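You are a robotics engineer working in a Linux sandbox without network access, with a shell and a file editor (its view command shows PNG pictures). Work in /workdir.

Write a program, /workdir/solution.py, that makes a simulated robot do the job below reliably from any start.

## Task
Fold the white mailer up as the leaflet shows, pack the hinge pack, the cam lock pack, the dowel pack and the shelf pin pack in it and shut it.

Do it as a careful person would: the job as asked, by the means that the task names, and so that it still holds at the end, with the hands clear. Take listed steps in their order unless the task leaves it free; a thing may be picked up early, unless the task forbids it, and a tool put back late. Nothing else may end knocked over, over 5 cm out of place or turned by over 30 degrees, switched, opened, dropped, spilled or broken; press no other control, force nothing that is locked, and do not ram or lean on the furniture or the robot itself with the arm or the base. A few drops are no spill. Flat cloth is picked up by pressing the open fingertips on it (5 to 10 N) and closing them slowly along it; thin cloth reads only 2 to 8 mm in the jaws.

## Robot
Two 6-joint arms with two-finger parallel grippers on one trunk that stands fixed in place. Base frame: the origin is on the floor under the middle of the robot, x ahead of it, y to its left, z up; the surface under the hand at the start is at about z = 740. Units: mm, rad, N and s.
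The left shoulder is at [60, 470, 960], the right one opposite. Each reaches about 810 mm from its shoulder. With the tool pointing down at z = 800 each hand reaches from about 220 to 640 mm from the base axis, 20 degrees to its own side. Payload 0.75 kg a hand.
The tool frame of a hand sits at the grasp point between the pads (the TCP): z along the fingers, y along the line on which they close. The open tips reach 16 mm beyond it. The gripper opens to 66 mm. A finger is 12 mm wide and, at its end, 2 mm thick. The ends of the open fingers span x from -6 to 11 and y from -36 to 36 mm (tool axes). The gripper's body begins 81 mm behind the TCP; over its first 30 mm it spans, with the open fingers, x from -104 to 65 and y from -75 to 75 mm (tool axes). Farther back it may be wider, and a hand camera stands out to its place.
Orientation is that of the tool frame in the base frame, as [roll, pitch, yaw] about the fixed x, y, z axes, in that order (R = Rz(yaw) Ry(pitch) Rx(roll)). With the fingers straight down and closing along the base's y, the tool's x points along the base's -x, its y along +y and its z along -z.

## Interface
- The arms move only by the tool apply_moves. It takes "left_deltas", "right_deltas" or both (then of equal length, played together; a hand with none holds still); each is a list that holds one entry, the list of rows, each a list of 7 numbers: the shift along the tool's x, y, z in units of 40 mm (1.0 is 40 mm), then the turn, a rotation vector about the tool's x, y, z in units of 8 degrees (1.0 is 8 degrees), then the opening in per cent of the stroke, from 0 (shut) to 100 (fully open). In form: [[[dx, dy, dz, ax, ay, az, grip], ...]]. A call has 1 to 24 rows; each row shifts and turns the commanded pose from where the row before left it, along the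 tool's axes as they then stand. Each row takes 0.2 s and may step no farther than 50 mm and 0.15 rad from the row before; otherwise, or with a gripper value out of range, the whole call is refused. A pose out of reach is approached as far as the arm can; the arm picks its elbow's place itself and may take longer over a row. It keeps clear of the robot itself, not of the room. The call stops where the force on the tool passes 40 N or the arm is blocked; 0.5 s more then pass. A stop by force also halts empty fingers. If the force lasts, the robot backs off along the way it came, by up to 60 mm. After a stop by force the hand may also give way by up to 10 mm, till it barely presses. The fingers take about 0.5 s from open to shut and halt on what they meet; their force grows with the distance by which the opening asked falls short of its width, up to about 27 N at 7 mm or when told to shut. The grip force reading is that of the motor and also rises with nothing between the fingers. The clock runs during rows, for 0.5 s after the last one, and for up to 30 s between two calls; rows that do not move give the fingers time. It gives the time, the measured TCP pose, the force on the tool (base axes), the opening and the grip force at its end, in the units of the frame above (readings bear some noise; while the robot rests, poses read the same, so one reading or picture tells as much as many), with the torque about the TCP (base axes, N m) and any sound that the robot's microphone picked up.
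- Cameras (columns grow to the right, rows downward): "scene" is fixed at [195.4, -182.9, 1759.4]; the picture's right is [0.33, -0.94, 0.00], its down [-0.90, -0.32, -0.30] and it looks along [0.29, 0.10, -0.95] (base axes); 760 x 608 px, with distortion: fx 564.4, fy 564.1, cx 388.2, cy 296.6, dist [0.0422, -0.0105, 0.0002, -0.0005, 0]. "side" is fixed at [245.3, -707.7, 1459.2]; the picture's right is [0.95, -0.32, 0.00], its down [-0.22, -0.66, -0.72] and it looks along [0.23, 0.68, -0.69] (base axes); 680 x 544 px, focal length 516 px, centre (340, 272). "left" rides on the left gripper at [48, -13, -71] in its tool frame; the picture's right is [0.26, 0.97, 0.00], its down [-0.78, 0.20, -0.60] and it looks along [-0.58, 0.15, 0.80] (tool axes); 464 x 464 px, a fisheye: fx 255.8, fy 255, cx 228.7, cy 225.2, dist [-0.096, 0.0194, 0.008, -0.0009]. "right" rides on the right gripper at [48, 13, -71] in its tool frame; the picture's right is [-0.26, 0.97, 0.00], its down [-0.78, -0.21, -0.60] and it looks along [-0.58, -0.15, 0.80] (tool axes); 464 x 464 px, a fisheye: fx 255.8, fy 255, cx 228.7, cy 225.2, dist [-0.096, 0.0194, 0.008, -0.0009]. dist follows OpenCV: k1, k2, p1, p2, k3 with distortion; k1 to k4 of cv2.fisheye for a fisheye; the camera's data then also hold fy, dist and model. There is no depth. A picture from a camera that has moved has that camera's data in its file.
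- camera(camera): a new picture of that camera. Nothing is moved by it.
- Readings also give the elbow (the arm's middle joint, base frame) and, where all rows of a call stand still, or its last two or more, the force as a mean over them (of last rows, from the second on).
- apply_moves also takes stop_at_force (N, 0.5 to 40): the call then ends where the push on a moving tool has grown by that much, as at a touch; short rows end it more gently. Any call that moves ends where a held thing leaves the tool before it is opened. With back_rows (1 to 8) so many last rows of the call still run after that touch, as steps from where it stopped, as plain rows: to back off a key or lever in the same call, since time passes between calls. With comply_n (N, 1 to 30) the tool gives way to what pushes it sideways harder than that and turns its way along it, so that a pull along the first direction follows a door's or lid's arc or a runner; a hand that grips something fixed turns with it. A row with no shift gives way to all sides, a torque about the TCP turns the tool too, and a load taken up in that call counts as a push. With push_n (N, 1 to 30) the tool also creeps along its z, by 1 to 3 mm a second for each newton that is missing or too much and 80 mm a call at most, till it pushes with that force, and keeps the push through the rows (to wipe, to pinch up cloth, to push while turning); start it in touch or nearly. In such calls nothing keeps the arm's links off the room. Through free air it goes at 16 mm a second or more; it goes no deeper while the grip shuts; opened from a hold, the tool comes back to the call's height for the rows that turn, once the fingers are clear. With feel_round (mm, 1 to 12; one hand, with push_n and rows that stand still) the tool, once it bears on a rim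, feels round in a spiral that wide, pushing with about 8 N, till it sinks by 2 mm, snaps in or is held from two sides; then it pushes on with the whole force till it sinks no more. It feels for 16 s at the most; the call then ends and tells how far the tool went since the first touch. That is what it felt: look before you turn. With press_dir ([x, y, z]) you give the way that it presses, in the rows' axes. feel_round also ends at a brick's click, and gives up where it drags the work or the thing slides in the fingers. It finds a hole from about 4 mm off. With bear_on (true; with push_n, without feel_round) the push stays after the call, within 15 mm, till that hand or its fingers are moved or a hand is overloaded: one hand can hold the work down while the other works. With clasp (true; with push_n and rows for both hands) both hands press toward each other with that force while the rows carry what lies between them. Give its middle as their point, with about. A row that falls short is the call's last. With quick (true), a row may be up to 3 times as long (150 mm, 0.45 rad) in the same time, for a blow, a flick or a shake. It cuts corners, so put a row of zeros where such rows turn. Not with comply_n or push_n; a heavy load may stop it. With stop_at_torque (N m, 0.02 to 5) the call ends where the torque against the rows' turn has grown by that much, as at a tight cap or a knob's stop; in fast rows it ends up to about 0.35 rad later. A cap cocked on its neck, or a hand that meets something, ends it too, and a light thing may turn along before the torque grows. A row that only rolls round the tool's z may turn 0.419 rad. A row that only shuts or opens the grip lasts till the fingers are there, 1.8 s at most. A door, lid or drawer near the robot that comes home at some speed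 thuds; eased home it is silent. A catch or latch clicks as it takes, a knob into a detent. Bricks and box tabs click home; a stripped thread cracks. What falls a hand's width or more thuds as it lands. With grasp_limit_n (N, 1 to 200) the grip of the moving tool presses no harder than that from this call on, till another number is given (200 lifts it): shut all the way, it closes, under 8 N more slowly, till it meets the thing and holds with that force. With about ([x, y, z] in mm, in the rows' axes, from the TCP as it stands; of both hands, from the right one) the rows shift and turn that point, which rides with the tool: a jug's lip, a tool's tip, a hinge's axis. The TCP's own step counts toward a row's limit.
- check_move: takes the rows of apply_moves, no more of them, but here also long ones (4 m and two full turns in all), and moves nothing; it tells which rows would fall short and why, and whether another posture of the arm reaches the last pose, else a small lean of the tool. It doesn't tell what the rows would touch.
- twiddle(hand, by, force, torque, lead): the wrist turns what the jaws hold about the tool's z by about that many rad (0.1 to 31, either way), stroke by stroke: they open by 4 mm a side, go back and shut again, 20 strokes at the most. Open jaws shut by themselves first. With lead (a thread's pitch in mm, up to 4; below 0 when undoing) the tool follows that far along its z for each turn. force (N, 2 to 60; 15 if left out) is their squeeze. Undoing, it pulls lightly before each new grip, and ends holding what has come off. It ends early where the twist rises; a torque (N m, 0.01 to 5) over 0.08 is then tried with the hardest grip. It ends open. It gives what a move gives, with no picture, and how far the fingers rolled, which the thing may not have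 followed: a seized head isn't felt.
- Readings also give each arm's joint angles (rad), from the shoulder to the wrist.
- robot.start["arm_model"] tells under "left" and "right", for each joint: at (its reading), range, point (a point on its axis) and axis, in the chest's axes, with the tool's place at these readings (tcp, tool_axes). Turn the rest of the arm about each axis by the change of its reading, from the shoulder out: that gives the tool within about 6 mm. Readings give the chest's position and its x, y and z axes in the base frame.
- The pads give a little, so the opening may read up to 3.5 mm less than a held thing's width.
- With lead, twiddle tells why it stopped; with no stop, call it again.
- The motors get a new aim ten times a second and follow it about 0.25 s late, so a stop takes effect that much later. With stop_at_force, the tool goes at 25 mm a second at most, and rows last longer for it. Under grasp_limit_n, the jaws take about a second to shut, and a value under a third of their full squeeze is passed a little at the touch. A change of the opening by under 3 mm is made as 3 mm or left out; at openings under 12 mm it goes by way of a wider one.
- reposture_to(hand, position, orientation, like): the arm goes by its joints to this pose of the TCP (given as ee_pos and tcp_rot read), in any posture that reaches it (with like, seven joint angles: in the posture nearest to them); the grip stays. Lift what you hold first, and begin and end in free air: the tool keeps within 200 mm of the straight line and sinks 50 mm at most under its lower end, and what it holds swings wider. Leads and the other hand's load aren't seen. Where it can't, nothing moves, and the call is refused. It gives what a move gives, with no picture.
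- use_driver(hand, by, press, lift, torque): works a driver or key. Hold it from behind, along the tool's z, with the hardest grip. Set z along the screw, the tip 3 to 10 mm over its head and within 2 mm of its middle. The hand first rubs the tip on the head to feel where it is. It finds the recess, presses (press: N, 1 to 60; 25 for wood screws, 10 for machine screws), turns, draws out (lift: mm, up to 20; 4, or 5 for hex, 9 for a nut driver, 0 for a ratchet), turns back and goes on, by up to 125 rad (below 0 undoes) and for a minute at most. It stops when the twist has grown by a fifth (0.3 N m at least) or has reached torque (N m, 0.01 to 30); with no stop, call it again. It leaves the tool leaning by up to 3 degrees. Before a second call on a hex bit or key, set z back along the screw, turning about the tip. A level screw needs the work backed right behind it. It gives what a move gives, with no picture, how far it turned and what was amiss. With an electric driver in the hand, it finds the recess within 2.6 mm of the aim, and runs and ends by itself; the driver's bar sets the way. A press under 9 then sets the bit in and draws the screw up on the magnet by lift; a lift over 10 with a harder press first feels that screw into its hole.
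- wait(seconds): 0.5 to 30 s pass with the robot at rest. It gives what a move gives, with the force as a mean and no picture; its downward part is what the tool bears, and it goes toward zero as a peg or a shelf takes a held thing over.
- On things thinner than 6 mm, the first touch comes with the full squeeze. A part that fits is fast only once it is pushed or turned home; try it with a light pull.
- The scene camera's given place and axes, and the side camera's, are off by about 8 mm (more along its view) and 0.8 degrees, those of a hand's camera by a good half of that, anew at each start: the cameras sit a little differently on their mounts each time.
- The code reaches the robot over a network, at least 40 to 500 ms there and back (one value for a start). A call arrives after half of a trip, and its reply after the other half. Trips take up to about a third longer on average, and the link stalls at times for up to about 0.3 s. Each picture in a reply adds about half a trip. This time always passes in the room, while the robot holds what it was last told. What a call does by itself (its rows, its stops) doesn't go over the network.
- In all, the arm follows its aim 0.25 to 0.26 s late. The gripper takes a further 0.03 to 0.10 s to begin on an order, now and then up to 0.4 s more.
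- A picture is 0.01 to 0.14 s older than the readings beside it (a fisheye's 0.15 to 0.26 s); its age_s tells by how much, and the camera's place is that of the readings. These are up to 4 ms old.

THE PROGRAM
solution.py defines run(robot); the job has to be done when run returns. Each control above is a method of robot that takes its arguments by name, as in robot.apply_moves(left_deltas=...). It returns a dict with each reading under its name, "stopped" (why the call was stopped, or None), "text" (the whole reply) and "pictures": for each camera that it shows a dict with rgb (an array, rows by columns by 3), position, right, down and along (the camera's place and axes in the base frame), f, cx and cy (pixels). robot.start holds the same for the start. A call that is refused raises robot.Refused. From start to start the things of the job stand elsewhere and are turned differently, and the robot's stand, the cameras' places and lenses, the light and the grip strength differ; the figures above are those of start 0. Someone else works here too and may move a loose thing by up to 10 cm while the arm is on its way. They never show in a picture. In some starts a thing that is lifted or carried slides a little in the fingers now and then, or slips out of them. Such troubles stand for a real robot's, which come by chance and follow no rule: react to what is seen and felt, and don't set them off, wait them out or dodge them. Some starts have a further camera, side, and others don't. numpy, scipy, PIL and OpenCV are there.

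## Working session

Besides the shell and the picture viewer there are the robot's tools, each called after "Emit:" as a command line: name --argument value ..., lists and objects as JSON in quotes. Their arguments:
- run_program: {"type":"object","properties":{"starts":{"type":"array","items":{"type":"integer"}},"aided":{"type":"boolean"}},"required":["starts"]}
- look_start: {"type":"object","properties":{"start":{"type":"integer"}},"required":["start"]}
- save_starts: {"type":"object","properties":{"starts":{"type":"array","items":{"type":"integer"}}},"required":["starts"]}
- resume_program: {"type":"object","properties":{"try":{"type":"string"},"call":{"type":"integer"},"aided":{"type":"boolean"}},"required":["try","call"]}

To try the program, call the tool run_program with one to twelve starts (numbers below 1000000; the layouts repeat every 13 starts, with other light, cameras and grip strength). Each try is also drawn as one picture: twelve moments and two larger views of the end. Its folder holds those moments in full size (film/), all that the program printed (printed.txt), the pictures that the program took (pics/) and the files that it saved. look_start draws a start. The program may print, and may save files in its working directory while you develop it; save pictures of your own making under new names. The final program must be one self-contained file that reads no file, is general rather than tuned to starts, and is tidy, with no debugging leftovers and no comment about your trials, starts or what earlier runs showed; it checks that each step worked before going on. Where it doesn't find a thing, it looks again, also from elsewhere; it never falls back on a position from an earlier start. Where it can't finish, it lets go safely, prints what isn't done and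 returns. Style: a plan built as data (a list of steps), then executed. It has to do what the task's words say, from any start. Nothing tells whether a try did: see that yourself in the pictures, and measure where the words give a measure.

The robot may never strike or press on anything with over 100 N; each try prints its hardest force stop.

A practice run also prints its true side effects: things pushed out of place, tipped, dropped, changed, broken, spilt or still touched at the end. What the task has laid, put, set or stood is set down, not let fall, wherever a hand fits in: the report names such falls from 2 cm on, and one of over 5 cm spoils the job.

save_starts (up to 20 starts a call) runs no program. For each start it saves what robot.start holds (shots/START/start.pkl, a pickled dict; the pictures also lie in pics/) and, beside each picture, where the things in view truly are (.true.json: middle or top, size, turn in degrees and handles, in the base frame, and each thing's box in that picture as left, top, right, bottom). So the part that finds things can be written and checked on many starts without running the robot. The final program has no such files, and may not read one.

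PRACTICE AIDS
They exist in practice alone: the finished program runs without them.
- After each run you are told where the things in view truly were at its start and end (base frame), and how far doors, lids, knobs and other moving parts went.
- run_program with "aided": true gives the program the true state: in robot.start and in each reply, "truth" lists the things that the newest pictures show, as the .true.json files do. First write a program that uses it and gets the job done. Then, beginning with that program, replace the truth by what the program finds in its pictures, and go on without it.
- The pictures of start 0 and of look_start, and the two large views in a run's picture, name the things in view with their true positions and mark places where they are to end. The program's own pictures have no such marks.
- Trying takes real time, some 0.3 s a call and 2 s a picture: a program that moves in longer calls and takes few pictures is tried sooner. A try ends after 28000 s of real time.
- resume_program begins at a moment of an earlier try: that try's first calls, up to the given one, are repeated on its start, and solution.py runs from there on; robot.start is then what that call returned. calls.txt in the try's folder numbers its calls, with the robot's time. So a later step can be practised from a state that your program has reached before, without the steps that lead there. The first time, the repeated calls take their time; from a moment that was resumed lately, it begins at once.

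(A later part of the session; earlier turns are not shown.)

```bash
cd /workdir/dev; cat vision.py track.py packs.py
```

```text
# ---------------------------------------------------------------- seeing the flat blank and the fingers
FINGER_EDGES = np.array([(7.8, 0.5, 16.4), (-2.1, 0.05, 15.6), (19, 25.5, -39), (-26.5, 6.9, -52.5)])
POSE_SCALE = np.array([1, 1, 1, 0.005, 0.005, 0.005])


def card_images(view):
    """How white each pixel is (1 for lit card), and where no part of the robot is in the way."""
    smooth = cv2.GaussianBlur(view.rgb.astype(np.float32), (0, 0), 0.7)
    white = 0.6 * smooth[..., 2] + 0.4 * smooth[..., 1]
    level = np.percentile(white, 97)
    dark = cv2.morphologyEx((smooth.max(2) < 0.36 * level).astype(np.uint8), cv2.MORPH_OPEN, np.ones((7, 7), np.uint8))
    return white / level, 1 - cv2.dilate(dark, np.ones((7, 7), np.uint8)).astype(np.float32)


def find_edges(view, pose, image, clear, points, tangents, inside, reach, contrast=0.05):
    """Searches across each model edge for the steepest fall in the image, seen from inside."""
    uv = view.project(points, pose)
    t = view.project(points + 0.5 * tangents, pose) - uv
    t /= np.linalg.norm(t, axis=1, keepdims=True) + 1e-9
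    n = np.column_stack([t[:, 1], -t[:, 0]])
    n *= np.where(np.sum(n * (uv - view.project(inside, pose)), 1) < 0, -1, 1)[:, None]
    s = np.arange(-reach - 1, reach + 1.01, 0.5)
    line = uv[:, None] + n[:, None] * s[None, :, None]
    profile = sum(pixels_at(image, line + k * t[:, None]) for k in (-1, 0, 1)) / 3
    free = pixels_at(clear, line) > 0.99
    fall = (profile[:, :-2] - profile[:, 2:]) * (free[:, :-2] & free[:, 2:])
    k = np.clip(np.argmax(fall * (1 - 0.3 * (s[1:-1] / (reach + 1)) ** 2), 1), 1, fall.shape[1] - 2)
    a, b, c = (fall[np.arange(len(k)), k + j] for j in (-1, 0, 1))
    offset = s[k + 1] + 0.25 * np.clip((a - c) / np.minimum(a - 2 * b + c, -1e-6), -2, 2)
    found = (b > contrast) & (a > 0) & (c > 0) & (b >= a) & (b >= c) & free[:, len(s) // 2]
    return uv + n * offset[:, None], n, found


def fit_camera(view, pose, image, clear, points, tangents, inside, reaches, leash=None):
    """Moves a camera's pose till known edges lie on the picture's. Gives pose, information, inliers."""
    first = pose
    for reach in reaches:
        target, n, found = find_edges(view, pose, image, clear, points, tangents, inside, reach)
        if found.sum() < 15:
            return pose, np.zeros((6, 6)), 0

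        def misfit(x):
            p, R = nudged(pose, x)
            gaps = np.sum((view.project(points[found], (p, R)) - target[found]) * n[found], 1)
            return np.r_[gaps, 0 * x if leash is None else np.r_[p - first[0], rlog(R @ first[1].T)] * leash]

        fit = least_squares(misfit, np.zeros(6), loss='cauchy', f_scale=reach / 4, x_scale=POSE_SCALE)
        pose = nudged(pose, fit.x)
    return pose, fit.jac[:-6].T @ fit.jac[:-6], int(np.sum(np.abs(fit.fun[:-6]) < 0.7))


def camera_from_blank(view, mailer, search):
    """The true pose of a camera, from its picture of the flat blank. search: degrees to try."""
    white, clear = card_images(view)
    points, normals = outline_samples()
    points, normals = mailer.at(points), mailer.along(normals)
    pose = view.p, view.R
    for step, count in ((2.0, int(search / 2)), (0.7, 2 if search else 0)):
        angles = np.radians(step * np.arange(-count, count + 1))
        pairs = np.stack([points - 3 * step * normals, points + 3 * step * normals])[:, ::2]
        pivot = pose[0] + pose[1] @ [0, -15, 80]
        turns = Rot.from_rotvec(np.stack(np.meshgrid(angles, angles, angles), -1).reshape(-1, 3)).as_matrix()
        poses = [(pivot + turn @ (pose[0] - pivot), turn @ pose[1]) for turn in turns]

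        def contrast(candidate):
            uv = view.project(pairs, candidate)
            inner, outer = pixels_at(white, uv)
            return np.sum(np.clip(inner - outer, -0.2, 0.2) * pixels_at(clear, uv).min(0))

        pose = max(poses, key=contrast)
    return fit_camera(view, pose, white, clear, points, np.cross(UP, normals), points - normals, (10, 7, 4, 3, 2))


def camera_from_fingers(view, mount, opening):
    """The true pose of a hand camera in its tool frame, from the outline of the open fingers."""
    near, far, back, root = FINGER_EDGES
    points, tangents, inside = [], [], []
    for s in (1, -1):
        flip, shift = np.array([1, s, 1]), np.array([0, opening / 2, 0])
        for a, b, parts in ((near, far, (0.25, 0.5, 0.75)), (near, back, np.linspace(0.06, 0.7, 10)),
                            (far, root, np.linspace(0.06, 0.8, 10))):
            for u in parts:
                points.append((a + u * (b - a) + shift) * flip)
                tangents.append(unit(b - a) * flip)
                inside.append((FINGER_EDGES.mean(0) + shift) * flip)
    grey = cv2.GaussianBlur(view.rgb.astype(np.float32).mean(2), (0, 0), 0.7)
    darkness = -np.minimum(grey / np.percentile(grey, 90), 0.62)
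    pose = mount
    for image, reaches in ((darkness, (28, 20, 12, 6)), (-grey / np.percentile(grey, 90), (3, 2))):
        pose, information, count = fit_camera(view, pose, image, np.ones_like(grey), np.array(points), np.array(tangents),
                                              np.array(inside), reaches, 0.15 / np.array([4, 4, 4, 0.006, 0.006, 0.006]))
    return pose, information, count


def find_blank(view):
    """Searches a picture for the flat blank. Gives the mailer and the share of its outline seen."""
    white, clear = card_images(view)
    mm = 4.0
    grid = np.stack(np.meshgrid(np.arange(-200, 1100, mm), np.arange(-800, 800, mm), [TABLE + CARD], indexing='ij'), -1)[:, :, 0]
    white, clear = pixels_at(white, view.project(grid)), pixels_at(clear, view.project(grid)) > 0.99
    points, normals = outline_samples(8.0)
    best = (-np.inf, None)
    xs, ys = np.meshgrid(np.arange(200, 600, mm), np.arange(-300, 300, mm), indexing='ij')
    i0, j0 = np.rint((np.array([200, -300]) - grid[0, 0, :2]) / mm).astype(int)
    for yaw in np.radians(np.arange(-180, 180, 3.0)):
        inner, outer = (np.rint((points + d * normals) @ rz(yaw).T / mm).astype(int) for d in (-7, 7))
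        score = np.zeros(xs.shape, np.float32)
        for a, b in zip(inner, outer):
            wa, wb = (np.s_[i0 + c[0]:i0 + c[0] + xs.shape[0], j0 + c[1]:j0 + c[1] + xs.shape[1]] for c in (a, b))
            score += np.clip(white[wa] - white[wb], -0.15, 0.15) * (clear[wa] & clear[wb])
        k = np.unravel_index(np.argmax(score), score.shape)
        if score[k] > best[0]:
            best = score[k], Mailer(xs[k], ys[k], yaw)
    return best[1], best[0] / (0.15 * len(points))

# ---------------------------------------------------------------- following the mailer as it is folded
PANEL_NAMES = list(PANELS)
RIM_STEP = 6.0
LEAST_CLARITY = 0.36
FOLD_RANGES = {'front': (0, 110), 'back': (0, 100), 'lid': (-14, 94), 'flap': (0, 124), 'ear': (-40, 110), 'wing': (-8, 128),
               'outer': (0, 92), 'top': (0, 92), 'inner': (0, 92)}


def panel_map():
    """The blank drawn at two pixels a millimetre: the number of the panel at each, or -1."""
    image = np.full((1200, 1200), -1, np.int16)
    for number, (*_, corners) in enumerate(PANELS.values()):
        cv2.fillPoly(image, [np.rint(np.array(corners) * 2 + 600).astype(np.int32)], number)
    return image


PANEL_MAP = panel_map()


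def panel_at(points):
    return PANEL_MAP[tuple(np.clip(points[..., k] * 2 + 600.5, 0, 1199).astype(int) for k in (1, 0))]


def panel_rims():
    """Points round each panel, on both faces and on the fluted cut edge between them:
    place, outward direction, the panel, and the panel that hinges there or -1."""
    rims = []
    lines = [corners + corners[:1] for *_, corners in PANELS.values()] + [slot[::-s] * (s, 1) for slot in SLOTS for s in (1, -1)]
    for number, line in enumerate(lines):
        number *= number < len(PANELS)
        for a, b in zip(np.array(line[:-1], float), np.array(line[1:], float)):
            count = int(np.linalg.norm(b - a) / RIM_STEP + 0.2)
            for u in (np.arange(count) + 0.5) / count:
                point, outward = np.append(a + u * (b - a), 0), np.cross(np.append(unit(b - a), 0), UP)
                parent, child = sorted((number, panel_at(point + outward)))
                hinge = child if parent >= 0 and PANEL_NAMES[parent] == PANELS[PANEL_NAMES[child]][0] else -1
                rims += [(point + face * CARD / 2 * UP, outward, number, hinge) for face in (1, -1, 0)
                         if face or hinge < 0 and abs(outward[1]) > 0.6]
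    return [np.array(column) for column in zip(*rims)]


RIM, RIM_OUT, RIM_PANEL, RIM_HINGE = panel_rims()
FLUTED = RIM[:, 2] == 0


def rims_of(mailer):
    """The rim points in the room with their tangents, and the panels' frames."""
    p, R = (np.array(part) for part in zip(*mailer.frames().values()))
    turn = R[RIM_PANEL]
    return p[RIM_PANEL] + np.einsum('nij,nj->ni', turn, RIM), np.einsum('nij,nj->ni', turn, np.cross(UP, RIM_OUT)), p, R


class Edges:
    """The edges in a picture, each by how clearly it stands out from those beside it."""

    def __init__(self, view):
        self.view = view
        log = np.log(cv2.GaussianBlur(view.rgb.astype(np.float32), (0, 0), 0.8) + 30)
        gx, gy = (cv2.Sobel(log, cv2.CV_32F, *order) / 8 for order in ((1, 0), (0, 1)))
        tensor = np.stack([gx * gx, 2 * gx * gy, gy * gy], -1).mean(2)
        tensor /= cv2.dilate(tensor[..., 0] + tensor[..., 2], np.ones((5, 5)))[..., None] + 0.018 ** 2
        grain = cv2.cornerMinEigenVal(np.log(cv2.GaussianBlur(view.rgb[..., 0].astype(np.float32), (0, 0), 0.6) + 30), 3)
        flutes = np.clip(np.sqrt(np.abs(grain)) / 0.07 - 0.25, 0, 1.3)
        images = np.dstack([tensor, 3 * (flutes - cv2.GaussianBlur(flutes, (0, 0), 4))])
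        self.images = {blur: cv2.GaussianBlur(images, (0, 0), blur) * max(blur, 1) for blur in (0.5, 1.5)}

    def strength(self, uv, normals, fluted, blur=0.5):
        """A rim shows as a change across it, cut flutes as a row of dashes."""
        x, y, (xx, xy, yy, flutes) = normals[..., 0], normals[..., 1], np.moveaxis(pixels_at(self.images[blur], uv), -1, 0)
        across = xx * x * x + xy * x * y + yy * y * y
        return np.where(fluted, flutes, across - 0.5 * (xx + yy - across))

    def project(self, points, tangents):
        """Pixels, normals and pixels a millimetre (one at the most) of points on lines."""
        uv = self.view.project(points)
        along = self.view.project(points + tangents) - uv
        length = np.linalg.norm(along, axis=1) + 1e-9
        return uv, along[:, ::-1] * (1, -1) / length[:, None], np.minimum(length, 1.0)

    def in_sight(self, mailer, rims):
        """Which rim points the camera sees, their pixels, the normals there, and how much each counts."""
        points, tangents, p, R = rims
        eye = np.einsum('kij,ki->kj', R, self.view.p - p)
        sight = eye[RIM_PANEL] - RIM
        facing, thickness = sight[:, 2] * RIM[:, 2] > 0, np.sum(sight * RIM_OUT, 1) * CARD * self.view.focal[0] / np.sum(sight ** 2, 1)
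        bent = np.abs(list(mailer.folds.values()))[RIM_HINGE] > 25
        seen = np.flatnonzero(np.where(RIM_HINGE < 0, facing | (thickness > 0.8), facing & bent))
        inner = points[seen] - 2 * np.einsum('nij,nj->ni', R[RIM_PANEL[seen]], RIM_OUT[seen])
        local, numbers = (inner - p[:, None]) @ R, np.arange(len(p))[:, None]
        share = local[..., 2] / (local[..., 2] - eye[:, 2:])
        crossing = panel_at(local + share[..., None] * (eye[:, None] - local))
        seen = seen[~np.any((share > 0) & (share < 1) & (crossing == numbers) & (RIM_PANEL[seen] != numbers), 0)]
        seen = seen[pixels_at(self.view.clear, self.view.project(points[seen])) > 0.99]
        uv, normals, weights = self.project(points[seen], tangents[seen])
        for kind in (FLUTED[seen], ~FLUTED[seen]):
            crowd = np.exp(-cdist(uv[kind], uv[kind], 'sqeuclidean').astype(np.float32).clip(0, 200) / 12) @ weights[kind]
            weights[kind] /= np.maximum(crowd, 1)
        return seen, uv, normals, weights


def match(pictures, mailer, blur=0.5, par=0.2):
    """By how much the edges at the mailer's rims are stronger than par, and how many of them are in sight."""
    rims, total, count = rims_of(mailer), 0.0, 1e-9
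    for edges in pictures:
        seen, uv, normals, weights = edges.in_sight(mailer, rims)
        total, count = total + weights @ (edges.strength(uv, normals, FLUTED[seen], blur) - par), count + weights.sum()
    return total, count


def search_pose(pictures, mailer, doubtful, reach, degrees):
    """Tries the mailer at all places and turns within reach. Gives the best three that lie well apart."""
    rims, middle, turns = rims_of(mailer), mailer.at((0, 0, 0)), np.radians(np.arange(-degrees, degrees + 1, 2.0))
    sure = np.all(rims[0] == rims_of(mailer.folded(dict.fromkeys(doubtful, 200.0)))[0], 1)
    shifts = np.stack(np.meshgrid(*[np.arange(-reach, reach + 1, 3.0)] * 2, [0.0]), -1).reshape(-1, 1, 3)
    scores, found = np.zeros((len(turns), len(shifts))), []
    for edges in pictures:
        seen, _, _, weights = edges.in_sight(mailer, rims)
        seen, weights = seen[sure[seen]][::2], weights[sure[seen]][::2]
        for score, turn in zip(scores, turns):
            points = middle + (rims[0][seen] - middle) @ rz(turn).T
            normals = edges.project(points, rims[1][seen] @ rz(turn).T)[1]
            score += edges.strength(edges.view.project(points + shifts), normals, FLUTED[seen], 1.5) @ weights
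    for _ in range(3):
        turn, shift = np.unravel_index(np.argmax(scores), scores.shape)
        found.append(Mailer(*(middle + shifts[shift, 0])[:2], mailer.yaw + turns[turn], mailer.folds))
        scores[:, np.linalg.norm(shifts - shifts[shift], axis=2)[:, 0] < 7] = -np.inf
    return found


def refine(pictures, mailer, expected, spreads, widths):
    """Draws the rims onto the nearby edges by moving the mailer and those folds that have a spread (degrees)."""
    names, offsets = list(spreads), np.arange(-9, 9.1, 0.5)
    leash = np.r_[1e-4, 1e-4, 1e-4, [spreads[name] ** -2.0 for name in names], [4.0] * 3 * len(pictures)]
    size = 3 + len(names)

    def moved(x):
        return Mailer(mailer.x + x[0], mailer.y + x[1], mailer.yaw + np.radians(x[2]), mailer.folds).folded(
            {name: mailer.folds[name] + change for name, change in zip(names, x[3:])})

    for width in widths:
        rims, slopes, profiles = rims_of(mailer), [], []
        changes = np.array([rims_of(moved(0.1 * x))[0] for x in np.eye(size)])
        for k, edges in enumerate(pictures):
            seen, uv, normals, weights = edges.in_sight(mailer, rims)
            view, slope = edges.view, np.zeros((len(leash), len(seen)))
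            slope[:size] = np.sum((view.project(changes[:, seen]) - uv) * normals, -1) / 0.1
            for axis in range(3 * view.fisheye):
                turned = view.p, rexp(np.radians(0.1) * np.eye(3)[axis]) @ view.R
                slope[size + 3 * k + axis] = np.sum((view.project(rims[0][seen], turned) - uv) * normals, -1) / 0.1
            slopes.append(slope.T)
            profiles.append(weights[:, None] * np.maximum(edges.strength(
                uv[:, None] + offsets[:, None] * normals[:, None], normals[:, None], FLUTED[seen, None]), 0) ** 2)
        slopes, profiles, x = np.vstack(slopes), np.vstack(profiles), np.zeros(len(leash))
        home = np.r_[0, 0, 0, [expected.folds[name] - mailer.folds[name] for name in names], [0] * 3 * len(pictures)]
        for _ in range(12):
            pulls = 0.1 * profiles * np.exp(-0.5 * ((offsets - (slopes @ x)[:, None]) / width) ** 2) / width ** 2
            x = np.linalg.solve(slopes.T * pulls.sum(1) @ slopes + np.diag(leash), slopes.T @ (pulls @ offsets) + leash * home)
        mailer = moved(x)
    return mailer


def follow_mailer(views, before, hopes, reach=21.0, degrees=8.0):
    """The mailer as the pictures show it, and how strong the edges at its rims are on average.
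    hopes: for the folds that may have changed, the angles that they should have now."""
    pictures, expected = [Edges(view) for view in views], before.folded(hopes)
    spreads = {name: 30.0 if name in hopes else 3.0 for name, fold in expected.folds.items() if fold or name in hopes}

    def merit(mailer, blur=0.5):
        surprise = sum(min(abs(mailer.folds[name] - hope) / 15, 1) for name, hope in hopes.items())
        return match(pictures, mailer, blur)[0] - 3 * surprise

    def scan(mailer, blur):
        for name in sorted(hopes, key=PANEL_NAMES.index):
            low, high = FOLD_RANGES[name.split()[-1]]
            tries = [mailer.folded({name: fold}) for fold in np.arange(low, high + 1, 2.0 if name in ('back', 'lid') else 4.0)]
            mailer = max([mailer] + tries, key=lambda shape: merit(shape, blur))
        return mailer

    places = search_pose(pictures[:1] if reach > 50 else pictures, expected, hopes, reach, degrees)
    starts = [expected, before, places[0].folded(before.folds)] + [scan(mailer, 1.5) for mailer in places]
    best = max((refine(pictures, mailer, expected, spreads, (2.0, 1.2)) for mailer in starts), key=merit)
    best = refine(pictures, scan(best, 0.5), expected, spreads, (1.2, 0.8))
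    total, count = match(pictures, best, par=0.0)
    return best, total / count

# ---------------------------------------------------------------- finding the packs
# name: length, width and height, and how the carton's colour (log red/green, log green/blue) differs from the table's.
PACKS = {'hinge pack': ((76.0, 45.0, 22.0), (-0.42, -0.49)), 'cam lock pack': ((64.0, 40.0, 18.0), (0.54, -0.03)),
         'dowel pack': ((68.0, 38.0, 18.0), (0.09, 0.5)), 'shelf pin pack': ((55.0, 36.0, 17.0), (-0.47, 0.18))}
WORKTOP = (170.0, 760.0), (-620.0, 620.0)
Pack = namedtuple('Pack', 'x y yaw level score', defaults=(0.0, 1.0))


def pack_images(view, name):
    """How much each pixel has of the carton's colour, and how much of its label's white."""
    log = np.log(cv2.GaussianBlur(view.rgb.astype(np.float32), (0, 0), 0.7) + 12)
    chroma, light = -np.diff(log, axis=2), log[..., 2]
    table = (np.linalg.norm(chroma - (0.12, 0.15), axis=2) < 0.14) & (log[..., 0] > np.log(80))
    if table.mean() < 0.01:
        table[:] = True
    colour = np.array(PACKS[name][1], np.float32)
    offset = chroma - np.median(chroma[table], 0)
    share = offset @ colour / (colour @ colour) - 0.8 * np.abs(offset @ (colour[::-1] * (1, -1))) / (colour @ colour)
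    floor = 0.36 if colour.sum() < -0.5 else 0.12
    tint = np.clip((share - floor) / 0.45, 0, 1).astype(np.float32)
    return tint, np.clip((light - np.median(light[table])) / 0.45, 0, 1) * (1 - tint)


def pack_scores(view, images, name, poses, level):
    """How well a carton with a white label, at each of these poses, explains the picture."""
    length, width, height = PACKS[name][0]
    along = np.linspace(-0.85, 0.85, 7)
    normals = np.repeat([(1.0, 0), (-1, 0), (0, 1), (0, -1)], len(along), 0)
    edge = (normals + np.abs(normals[:, ::-1]) * np.tile(along, 4)[:, None]) * (length / 2, width / 2)
    turn = np.exp(1j * poses[:, 2:])
    edge, normals = (poses[:, :1] + 1j * poses[:, 1:2]) + turn * (edge @ (1, 1j)), turn * (normals @ (1, 1j))
    facing = ((view.p[0] + 1j * view.p[1] - edge) / normals).real > 0

    def seen(image, outward, rise):
        flat = edge + outward * normals
        points = np.stack([flat.real, flat.imag, np.broadcast_to(TABLE + level + rise * height, flat.shape)], -1)
        return pixels_at(image, view.project(points)).mean(1)

    tint, white = images
    return (0.5 * seen(tint, -1.6, 1.0) + 0.5 * seen(tint, -1.0, 1 - 0.75 * facing) - 0.8 * seen(tint, 3.0, 1.0 - facing)
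            + 0.3 * seen(white, -5.5, 1.0) - 0.4 * seen(tint, -5.5, 1.0) - 0.2 * seen(white, 3.0, 1.0 - facing))


def find_pack(view, name, levels=(0.0,)):
    """The best match for a pack in a picture, lying at one of these heights above the table, or None."""
    images = pack_images(view, name)
    count, _, stats, middles = cv2.connectedComponentsWithStats(cv2.dilate((images[0] > 0.4).astype(np.uint8), np.ones((5, 5))))
    best = None
    for k in 1 + np.argsort(-stats[1:, cv2.CC_STAT_AREA])[:8]:
        for level in levels:
            x, y, _ = view.on_plane(middles[k:k + 1], TABLE + level + 12)[0]
            if not (WORKTOP[0][0] < x < WORKTOP[0][1] and WORKTOP[1][0] < y < WORKTOP[1][1]):
                continue
            pose = np.array([x, y, 0.0])
            for step, turn, counts in ((4.0, 12.0, (6, 6, 7)), (1.5, 4.0, (3, 3, 3)), (0.5, 1.0, (2, 2, 3))):
                grid = np.stack(np.meshgrid(*[np.arange(-n, n + 1) for n in counts]), -1).reshape(-1, 3)
                poses = pose + grid * (step, step, np.radians(turn))
                scores = pack_scores(view, images, name, poses, level)
                pose = poses[np.argmax(scores)]
            if best is None or scores.max() > best.score:
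                best = Pack(*pose, level, scores.max())
    return best if best and best.score > 0.3 else None
```

```bash
cd /workdir/dev; cat motion.py calib.py job.py
```

```text
# ---------------------------------------------------------------- moving
TIP = np.array([2.8, 0.0, 16.0])
STIFFNESS = np.array([75.0, 250, 220, 25, 85, 15])
FRICTION = np.array([0.15, 0.95, 0.75, 0.04, 0.12, 0.06])
SOFTNESS = np.array([[0, 2.5, 2.6, 8, 14, 0], [3.5, 10.5, 7.7, 3.5, 2.5, 5.5]]).T / 1000
SOFTNESS_SPREAD = np.array([[1, 1, 1, 6, 8, 1], [1, 2.5, 2, 2, 1, 3]]).T / 1000

# A way point: the middle of the finger ends, the tool's axes, the opening in mm, mm per row to get there,
# and the force with which the fingers push on what they touch there.
Way = namedtuple('Way', 'p R grip pace push', defaults=(None, 30.0, (0.0, 0.0, 0.0)))


def backed(way, distance, pace=30.0):
    """The same pose, drawn back along the fingers."""
    return Way(way.p - distance * way.R[:, 2], way.R, way.grip, pace)


def lifted(way, height, pace=30.0):
    return Way(way.p + height * UP, way.R, way.grip, pace)


def parked(hand):
    return Way(np.array([290.0, -480 * SIDE[hand], 985.0]), DOWN, 66.0, 40.0)


class Arm:
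    """One arm, with what has been learnt about the errors of its readings and the softness of its joints."""

    def __init__(self, hand, start):
        self.hand = hand
        tool, view = pose_of(start, hand), View(start['pictures'][hand])
        self.given_mount = tool[1].T @ (view.p - tool[0]), tool[1].T @ view.R
        self.errors, self.clear = np.zeros(18), None
        self.command = tool
        self.reading = self.aim = joints_of(start, hand)
        self.drag, self.trim, self.push = np.zeros(6), np.zeros(6), np.zeros(3)
        self.softness, self.rests = SOFTNESS.copy(), []
        self.grip, self.lost = 66.0, True

    def tool(self, q, errors=None):
        e = self.errors if errors is None else errors
        p, R = fk(self.hand, q + e[:6])
        lean, base = rexp(e[9:12]), shoulder(self.hand)
        return lean @ (p - base) + base + e[6:9], lean @ R

    def mount(self, errors=None):
        return nudged(self.given_mount, (self.errors if errors is None else errors)[12:])

    def camera(self, q, errors=None):
        (p, R), (m, M) = self.tool(q, errors), self.mount(errors)
        return p + R @ m, R @ M

    def tip(self, q=None):
        p, R = self.tool(self.reading if q is None else q)
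        return Way(p + R @ TIP, R, self.grip)

    def joints(self, p, R):
        lean, base = rexp(self.errors[9:12]), shoulder(self.hand)
        return ik(self.hand, lean.T @ (p - R @ TIP - base - self.errors[6:9]) + base, lean.T @ R) - self.errors[:6]

    def room(self, p, R):
        """The smallest distance (rad) of any joint from its stop or of the wrist from lying straight."""
        q = self.joints(p, R)
        if np.linalg.norm(self.tip(q).p - p) > 0.5:
            return -1.0
        return min(np.min(q - Q_LOW), np.min(Q_HIGH - q), q[4] - 0.15)

    def learn_softness(self):
        """From a rest in free air: how far each joint sags under load and lags behind its command."""
        self.rests.append((weight_torques(self.hand, self.reading), -self.drag, self.reading - ik(self.hand, *self.command)))
        load, lag, miss = np.transpose(self.rests, (1, 2, 0))
        for j in range(6):
            rows = np.vstack([np.column_stack([load[j], lag[j]]) / 0.002, np.diag(1 / SOFTNESS_SPREAD[j])])
            self.softness[j] = np.linalg.lstsq(rows, np.r_[miss[j] / 0.002, SOFTNESS[j] / SOFTNESS_SPREAD[j]], rcond=None)[0]

    def restart(self):
        """After a stop the command is only known roughly, from where the arm has sagged to."""
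        self.command = fk(self.hand, self.reading - self.softness[:, 0] * weight_torques(self.hand, self.reading))
        self.aim, self.drag, self.push, self.lost = self.reading, np.zeros(6), np.zeros(3), True

    def track(self, ways):
        """Joint angles, opening and push for each row along the way points. The wrist turns as its joints allow."""
        rows, last = [], self.tip(self.aim)._replace(push=self.push)
        for way in ways:
            grip = last.grip if way.grip is None else way.grip
            q0, q1 = self.joints(last.p, last.R), self.joints(way.p, way.R)
            turn = max(np.linalg.norm(rlog(last.R.T @ way.R)), 0.9 * np.max(np.abs(q1 - q0)[3:]))
            count = int(np.ceil(max(np.linalg.norm(way.p - last.p), 300 * turn, 1e-3) / way.pace))
            for u in np.arange(1, count + 1) / count:
                rows.append((self.joints(last.p + u * (way.p - last.p), self.tool(q0 + u * (q1 - q0))[1]), grip,
                             (1 - u) * np.asarray(last.push) + u * np.asarray(way.push)))
            last = way._replace(grip=grip)
        return rows

    def row(self, q, grip, push):
        """The interface's row toward these joint angles, led by as much as weight, friction and push take away."""
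        self.drag = np.clip(self.drag + (q - self.aim) / 0.0012, -1, 1)
        self.aim, self.grip, self.push = q, grip, push
        points, axes, p, R = chain(self.hand, q)
        torques = np.cross(axes, p + R @ TIP - points) @ push / 1000 + FRICTION * self.drag
        slack = np.maximum(self.softness[:, 1] - FRICTION / STIFFNESS, 0)
        lead = (torques / STIFFNESS + slack * np.clip(torques / FRICTION, -1, 1) + self.trim
                - self.softness[:, 0] * weight_torques(self.hand, q))
        p, R = fk(self.hand, np.clip(q + lead, Q_LOW, Q_HIGH))
        p0, R0 = self.command
        shift, turn = R0.T @ (p - p0), rlog(R0.T @ R)
        shift, turn = shift * min(1, 49 / (np.linalg.norm(shift) + 1e-9)), turn * min(1, 0.148 / (np.linalg.norm(turn) + 1e-9))
        self.command = p0 + R0 @ shift, R0 @ rexp(turn)
        return [float(v) for v in (*(shift / 40), *(np.degrees(turn) / 8), np.clip(grip / 0.66, 0, 100))]


class Body:
    """Both arms and the cameras."""

    def __init__(self, robot):
        self.robot, self.reply, self.clicks = robot, robot.start, 0
        self.arms = {hand: Arm(hand, robot.start) for hand in HANDS}
        self.fixed = {name: None for name in ('scene', 'side') if name in robot.start['pictures']}

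    def call(self, control, **arguments):
        """Gives why the call ended early, or None."""
        try:
            self.reply = getattr(self.robot, control)(**arguments)
        except self.robot.Refused as refusal:
            stop = 'refused: %s' % refusal
        else:
            stop = self.reply['stopped'] or ('a pose is out of reach' if 'out of reach' in self.reply['text'] else None)
            self.clicks += sum(line.count('click') for line in self.reply['text'].splitlines() if 'heard' in line)
        for hand, arm in self.arms.items():
            arm.reading = joints_of(self.reply, hand)
            if stop:
                arm.restart()
        return stop

    def reposture(self, hand, way):
        """Goes by the joints, which also makes the commanded pose known."""
        arm = self.arms[hand]
        q = arm.joints(way.p, way.R)
        p, R = fk(hand, q)
        stop = self.call('reposture_to', hand=hand, position=p.tolist(), like=np.insert(q, 2, 0.0).tolist(),
                         orientation=Rot.from_matrix(R).as_euler('xyz').tolist())
        if stop:
            raise Mishap(stop)
        arm.command, arm.aim, arm.drag, arm.lost = (p, R), q, np.zeros(6), False

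    def move(self, squeeze=None, sliding=False, **ways):
        """Takes hands along their way points. With sliding, card that leaves the jaws does not end the move."""
        tracks = {hand: self.arms[hand].track(path) for hand, path in ways.items()}
        options = {} if squeeze is None else {'grasp_limit_n': squeeze}
        while any(tracks.values()):
            rests = {hand: (arm.aim, arm.grip, arm.push) for hand, arm in self.arms.items()}
            count = min(24, max(map(len, tracks.values())))
            chunks = {hand: (track + [track[-1] if track else rests[hand]] * count)[:count] for hand, track in tracks.items()}
            stop = self.call('apply_moves', **options, **{
                hand + '_deltas': [[self.arms[hand].row(*row) for row in chunk]] for hand, chunk in chunks.items()})
            if stop and not (sliding and 'held thing' in stop):
                raise Mishap(stop)
            if stop:
                done = int(re.search(r'row (\d+)|$', self.reply['text']).group(1) or count) - 1
                tracks = {hand: [chunks[hand][done]] * 2 + tracks[hand][done:] if hand in chunks else [rests[hand]] * 2 for hand in HANDS}
            else:
                tracks = {hand: track[count:] for hand, track in tracks.items()}

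    def opening(self, hand):
        return self.reply[hand + '_opening']

    def look(self, camera):
        picture = self.robot.camera(camera=camera)['pictures'][camera]
        if camera in self.arms:
            arm = self.arms[camera]
            return View(picture, arm.camera(arm.reading), arm.clear)
        return View(picture, self.fixed[camera])

    def look_round(self):
        """Pictures of the table: from the fixed cameras, then from ever new places with the hands."""
        self.move(**{hand: [parked(hand)] for hand in HANDS})
        yield from map(self.look, self.fixed)
        for x, y, z in ((330.0, 470.0, 985.0), (460.0, 330.0, 1010.0), (300.0, 260.0, 1010.0)):
            self.move(**{hand: [Way(np.array([x, -y * SIDE[hand], z]), ry(-0.4) @ DOWN, 66.0, 40.0)] * 2 for hand in HANDS})
            yield from map(self.look, HANDS)

# ---------------------------------------------------------------- calibrating on the flat blank
ARM_SPREAD = np.r_[0.02, 0.02, 0.02, 0.07, 0.07, 0.07, 6, 6, 3, 0.005, 0.005, 0.002, 4, 4, 4.5, 0.006, 0.006, 0.006]
CAMERA_SPREAD = np.r_[8, 8, 12, 0.012, 0.012, 0.012]


def whitener(information, floor):
    spread = 0.3 ** 2 * np.linalg.inv(information + np.diag(1e-6 / POSE_SCALE ** 2)) + np.diag(np.square(floor))
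    return np.linalg.inv(np.linalg.cholesky(spread))


class Calibration:
    """Joins pictures of the blank and of the fingers into the errors of the arms and the cameras."""

    def __init__(self, body, mailer):
        self.body, self.mailer = body, mailer
        self.sightings, self.mounts, self.given = [], [], {}

    def add_blank(self, camera, view, search):
        pose, information, count = camera_from_blank(view, self.mailer, search)
        if count < 90:
            return False
        if camera in self.body.arms:
            q, floor = self.body.arms[camera].reading, [0.3] * 3 + [0.0012] * 3
        else:
            q, floor = None, [0.1] * 3 + [0.0001] * 3
            self.given.setdefault(camera, (view.p, view.R))
        self.sightings.append((camera, q, self.mailer.frame(), pose, whitener(information, floor)))
        return True

    def add_fingers(self, hand, view):
        pose, information, count = camera_from_fingers(view, self.body.arms[hand].mount(), self.body.opening(hand))
        if count >= 30:
            self.mounts.append((hand, pose, whitener(information, [0.5] * 3 + [0.004] * 3)))

    def solve(self):
        arms, cameras = self.body.arms, list(self.given)

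        def unpack(x):
            errors = {hand: x[3 + 18 * i:21 + 18 * i] * ARM_SPREAD for i, hand in enumerate(HANDS)}
            fixed = {c: nudged(self.given[c], x[39 + 6 * i:45 + 6 * i] * CAMERA_SPREAD) for i, c in enumerate(cameras)}
            return Mailer(x[0], x[1], x[2] / 100), errors, fixed

        def misfit(x):
            mailer, errors, fixed = unpack(x)
            p, R = mailer.frame()
            parts = [x[3:]]
            for camera, q, (p0, R0), seen, weight in self.sightings:
                c, C = fixed[camera] if q is None else arms[camera].camera(q, errors[camera])
                parts.append(weight @ pose_gap((p0 + R0 @ R.T @ (c - p), R0 @ R.T @ C), seen))
            for hand, seen, weight in self.mounts:
                parts.append(weight @ pose_gap(arms[hand].mount(errors[hand]), seen))
            return np.concatenate(parts)

        x = np.r_[self.mailer.x, self.mailer.y, self.mailer.yaw * 100, np.zeros(36 + 6 * len(cameras))]
        x = least_squares(misfit, x).x
        fit = least_squares(misfit, x, loss='soft_l1', f_scale=2.0)
        self.mailer, errors, fixed = unpack(fit.x)
        self.body.fixed.update(fixed)
        for hand in HANDS:
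            arms[hand].errors = errors[hand]


def survey_ways(arm, mailer):
    """Poses with very different wrist angles from which the hand camera sees the blank."""
    s, ways = SIDE[arm.hand], []
    middle = mailer.at((0, 50, 0))
    for turn, lean, tilt, distance in ((0.9, 0.35, 0.0, 250), (0.0, 0.15, 0.35, 200), (-0.3, 0.0, 0.2, 130), (0.8, 0.1, -0.4, 170),
                                          (1.9, 0.15, 0.25, 160), (1.7, 0.55, -0.1, 130), (1.1, -0.2, 0.0, 120)):
        R = rz(s * turn) @ ry(-lean) @ rx(s * tilt) @ DOWN
        p = middle - R @ [-0.42, 0, 0.9] * distance
        p[0], p[2] = max(p[0], 260), max(p[2], 850)
        while arm.room(p, R) < 0.1 and np.linalg.norm(p - middle) < 400:
            p = p + 10 * unit(shoulder(arm.hand) + [200, 0, 0] - p)
        if arm.room(p, R) >= 0.1:
            ways.append(Way(p, R, 66.0, 40.0))
    return ways


def calibrate(job):
    """Finds the blank and takes it as a gauge for the arms and the cameras."""
    body = job.body
    body.fixed = dict.fromkeys(body.fixed)
    for hand, arm in body.arms.items():
        arm.errors = np.zeros(18)
        body.reposture(hand, parked(hand))
    mailer = next((mailer for mailer, share in map(find_blank, body.look_round()) if share > 0.4), None)
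    if mailer is None:
        raise Mishap('the flat mailer was not found')
    body.move(**{hand: [parked(hand)] for hand in HANDS})
    calibration = Calibration(body, mailer)
    if not any(calibration.add_blank('scene', body.look('scene'), search) for search in (0, 2)):
        raise Mishap('the scene camera does not show the mailer')
    calibration.solve()
    if 'side' in body.fixed:
        calibration.add_blank('side', body.look('side'), 0)
    for hand, arm in body.arms.items():
        views, sightings = [], 0
        for way in survey_ways(arm, calibration.mailer):
            body.move(**{hand: [way] * 3})
            arm.learn_softness()
            views.append(body.look(hand))
            if len(views) <= 2:
                calibration.add_fingers(hand, views[-1])
            sightings += calibration.add_blank(hand, views[-1], 6 if sightings else 12)
            calibration.solve()
        body.move(**{hand: [parked(hand)]})
        arm.clear = clear_of_hand(views)
        now, clarity = follow_mailer([body.look('scene')], calibration.mailer, {})
        if sightings < 4 or clarity < LEAST_CLARITY or not now.lies_at(calibration.mailer, 2.5, 1.0):
            raise Mishap('the mailer did not stay in place and in sight')
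    job.mailer = calibration.mailer

# ---------------------------------------------------------------- working round the mailer
CHISEL = np.array([(x, y, 0) for x in (-5.0, 5.0) for y in (0.0, 2.0)])
ASKEW, SQUARE = Mailer(350, 0, np.radians(-104)), Mailer(370, 0, np.radians(-90))


class Side:
    """The mailer as one hand sees it: x outward on that hand's side, y toward the lid, z above the table."""

    def __init__(self, mailer, hand):
        self.origin = np.array([mailer.x, mailer.y, TABLE])
        self.axes = rz(mailer.yaw) @ np.diag([SIDE[hand], 1.0, 1.0])

    def way(self, point, wrist, camera, grip=0.0, finger=None, pace=30.0, press=None, force=0.0):
        """Brings the finger ends, or the end of the finger on one side, to a point. With press, it is the
        corner that leads in that direction, and the hand pushes that way with the force."""
        R = aimed(-self.axes @ np.asarray(wrist, float), self.axes @ np.asarray(camera, float))
        p, push = self.origin + self.axes @ np.asarray(point, float), np.zeros(3)
        signs = (1, -1) if finger is None else (np.sign(R[:, 1] @ self.axes @ np.asarray(finger, float)),)
        if finger is not None:
            p = p - R[:, 1] * signs[0] * grip / 2
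        if press is not None:
            direction = self.axes @ unit(press)
            p = p - direction * max(np.max(CHISEL * [1, s, 1] @ R.T @ direction) for s in signs)
            push = force * direction
        return Way(p, R, grip, pace, push)

    def spatula(self, point, elevation, turn, pace=10.0, press=None, force=0.0):
        """The lower finger of the open hand, held flat."""
        wrist = leaning(90 - elevation, heading(turn))
        return self.way(point, wrist, np.cross(wrist, UP), 60.0, -UP, pace, press, force)


def on_panel(panel, folds, x, y, face=-1.0):
    """A point on a panel's outer (-1) or inner (1) face as a hand's side sees it, and the direction into the card."""
    shape = Mailer(0, 0, 0, folds)
    return shape.at((x, y, face * CARD / 2), panel) - TABLE * UP, shape.along(UP, panel)


class Job:
    """What is known of the mailer and the packs, and the moves that all steps share."""

    def __init__(self, robot):
        self.body, self.mailer, self.attempt = Body(robot), None, 0
        self.packs, self.stowed = {}, {}

    def side(self, hand):
        return Side(self.mailer, hand)

    def fold(self, name):
        return self.mailer.folds[name]

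    def go(self, doing, **moves):
        try:
            self.body.move(**moves)
        except Mishap as mishap:
            raise Mishap('%s: %s' % (doing, mishap)) from None

    def follow(self, doing, hand, ways):
        """Goes from way point to way point against an unknown load, making up for what the arm gives."""
        arm = self.body.arms[hand]
        try:
            for way in ways:
                self.go(doing, sliding=True, **{hand: [way]})
                arm.trim = np.clip(arm.trim + 0.7 * (arm.aim - arm.reading), -0.04, 0.04)
        finally:
            arm.trim = np.zeros(6)

    def dwell(self, seconds):
        self.body.call('wait', seconds=seconds)

    def here(self, hand):
        arm = self.body.arms[hand]
        return arm.tip(arm.aim)

    def ready(self, hand):
        """Beside the mailer, where the hand camera sees it."""
        if self.mailer and self.mailer.lies_at(SQUARE, 130, 25):
            way = self.side(hand).way((250, -30, 150), leaning(36, (1, -0.15, 0)), (0.3, -1, 0), None, pace=40)
            if self.body.arms[hand].room(way.p, way.R) > 0.05:
                return way
        return parked(hand)

    def toward(self, hand, way):
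        """The way to a pose; a wrist that has far to turn does so beside the mailer."""
        arm = self.body.arms[hand]
        if np.max(np.abs(arm.joints(way.p, way.R) - arm.aim)[3:]) < 1.3:
            return [way]
        return self.away(hand, self.here(hand))[:1] + [way._replace(p=self.ready(hand).p, pace=40), way]

    def travel(self, hand, way):
        """The way to a pose above the table, over everything that lies on it."""
        now = self.here(hand)
        if np.linalg.norm(now.p - way.p) < 40 and np.linalg.norm(rlog(now.R.T @ way.R)) < 0.6:
            return [way]
        return [lifted(now, max(TABLE + 120 - now.p[2], 0)), lifted(way, max(TABLE + 120 - way.p[2], 0), 40), way]

    def away(self, hand, way):
        ready = self.ready(hand)
        return [ready._replace(R=way.R), ready]

    def hold(self, hand, point, wrist, camera=-BACK, force=20.0, above=10.0, grip=0.0, level=CARD):
        """Pins the card to the table with the finger ends."""
        on, now = self.side(hand).way((*point, level), wrist, camera, grip, pace=5, press=-UP), self.here(hand)
        if np.any(self.body.arms[hand].push):
            way_in = [now, backed(now, 10, 10), lifted(backed(now, 10), 50), lifted(on, 60)]
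        else:
            way_in = self.toward(hand, backed(on, 120, 40))
        self.go('hold', **{hand: way_in + [lifted(on, above), on, on._replace(push=-UP * force / 2), on._replace(push=-UP * force)]})

    def let_go(self, hand):
        on = self.here(hand)
        self.go('let go', **{hand: [on, backed(on, 10, 10), backed(on, 120)] + self.away(hand, on)})

    def retreat(self):
        """Lets go of everything and draws both hands back."""
        for hand in HANDS:
            with suppress(Mishap):
                self.go('let go', squeeze=200, **{hand: [self.here(hand)._replace(grip=min(self.body.opening(hand) + 24, 66.0))] * 3})
        for hand in HANDS:
            on = self.here(hand)
            for way in (backed(on, 20, 10), backed(on, 90), *self.away(hand, on)):
                with suppress(Mishap):
                    self.go('draw back', **{hand: [way]})
            self.body.reposture(hand, self.ready(hand))

    def observe(self, hopes=None):
        """Looks at the mailer from above and from both sides. hopes: the folds that have been worked on. Gives the pictures."""
        hopes = {**({'lid': self.fold('lid')} if self.fold('back') > 20 else {}), **(hopes or {})}
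        for stand, reach, degrees in ((self.ready, 21, 8), (parked, 120, 40), (self.ready, 21, 8)):
            self.go('look', **{hand: [stand(hand)._replace(grip=66.0)] * 3 for hand in HANDS})
            views = [self.body.look(camera) for camera in ('scene',) + HANDS]
            mailer, clarity = follow_mailer(views, self.mailer, hopes, reach, degrees)
            if clarity >= LEAST_CLARITY:
                self.mailer = mailer
                if stand is not parked:
                    break
        else:
            raise Unfinished('the mailer cannot be made out')
        for hand, arm in self.body.arms.items():
            if arm.lost:
                self.body.reposture(hand, self.ready(hand))
        return views
```

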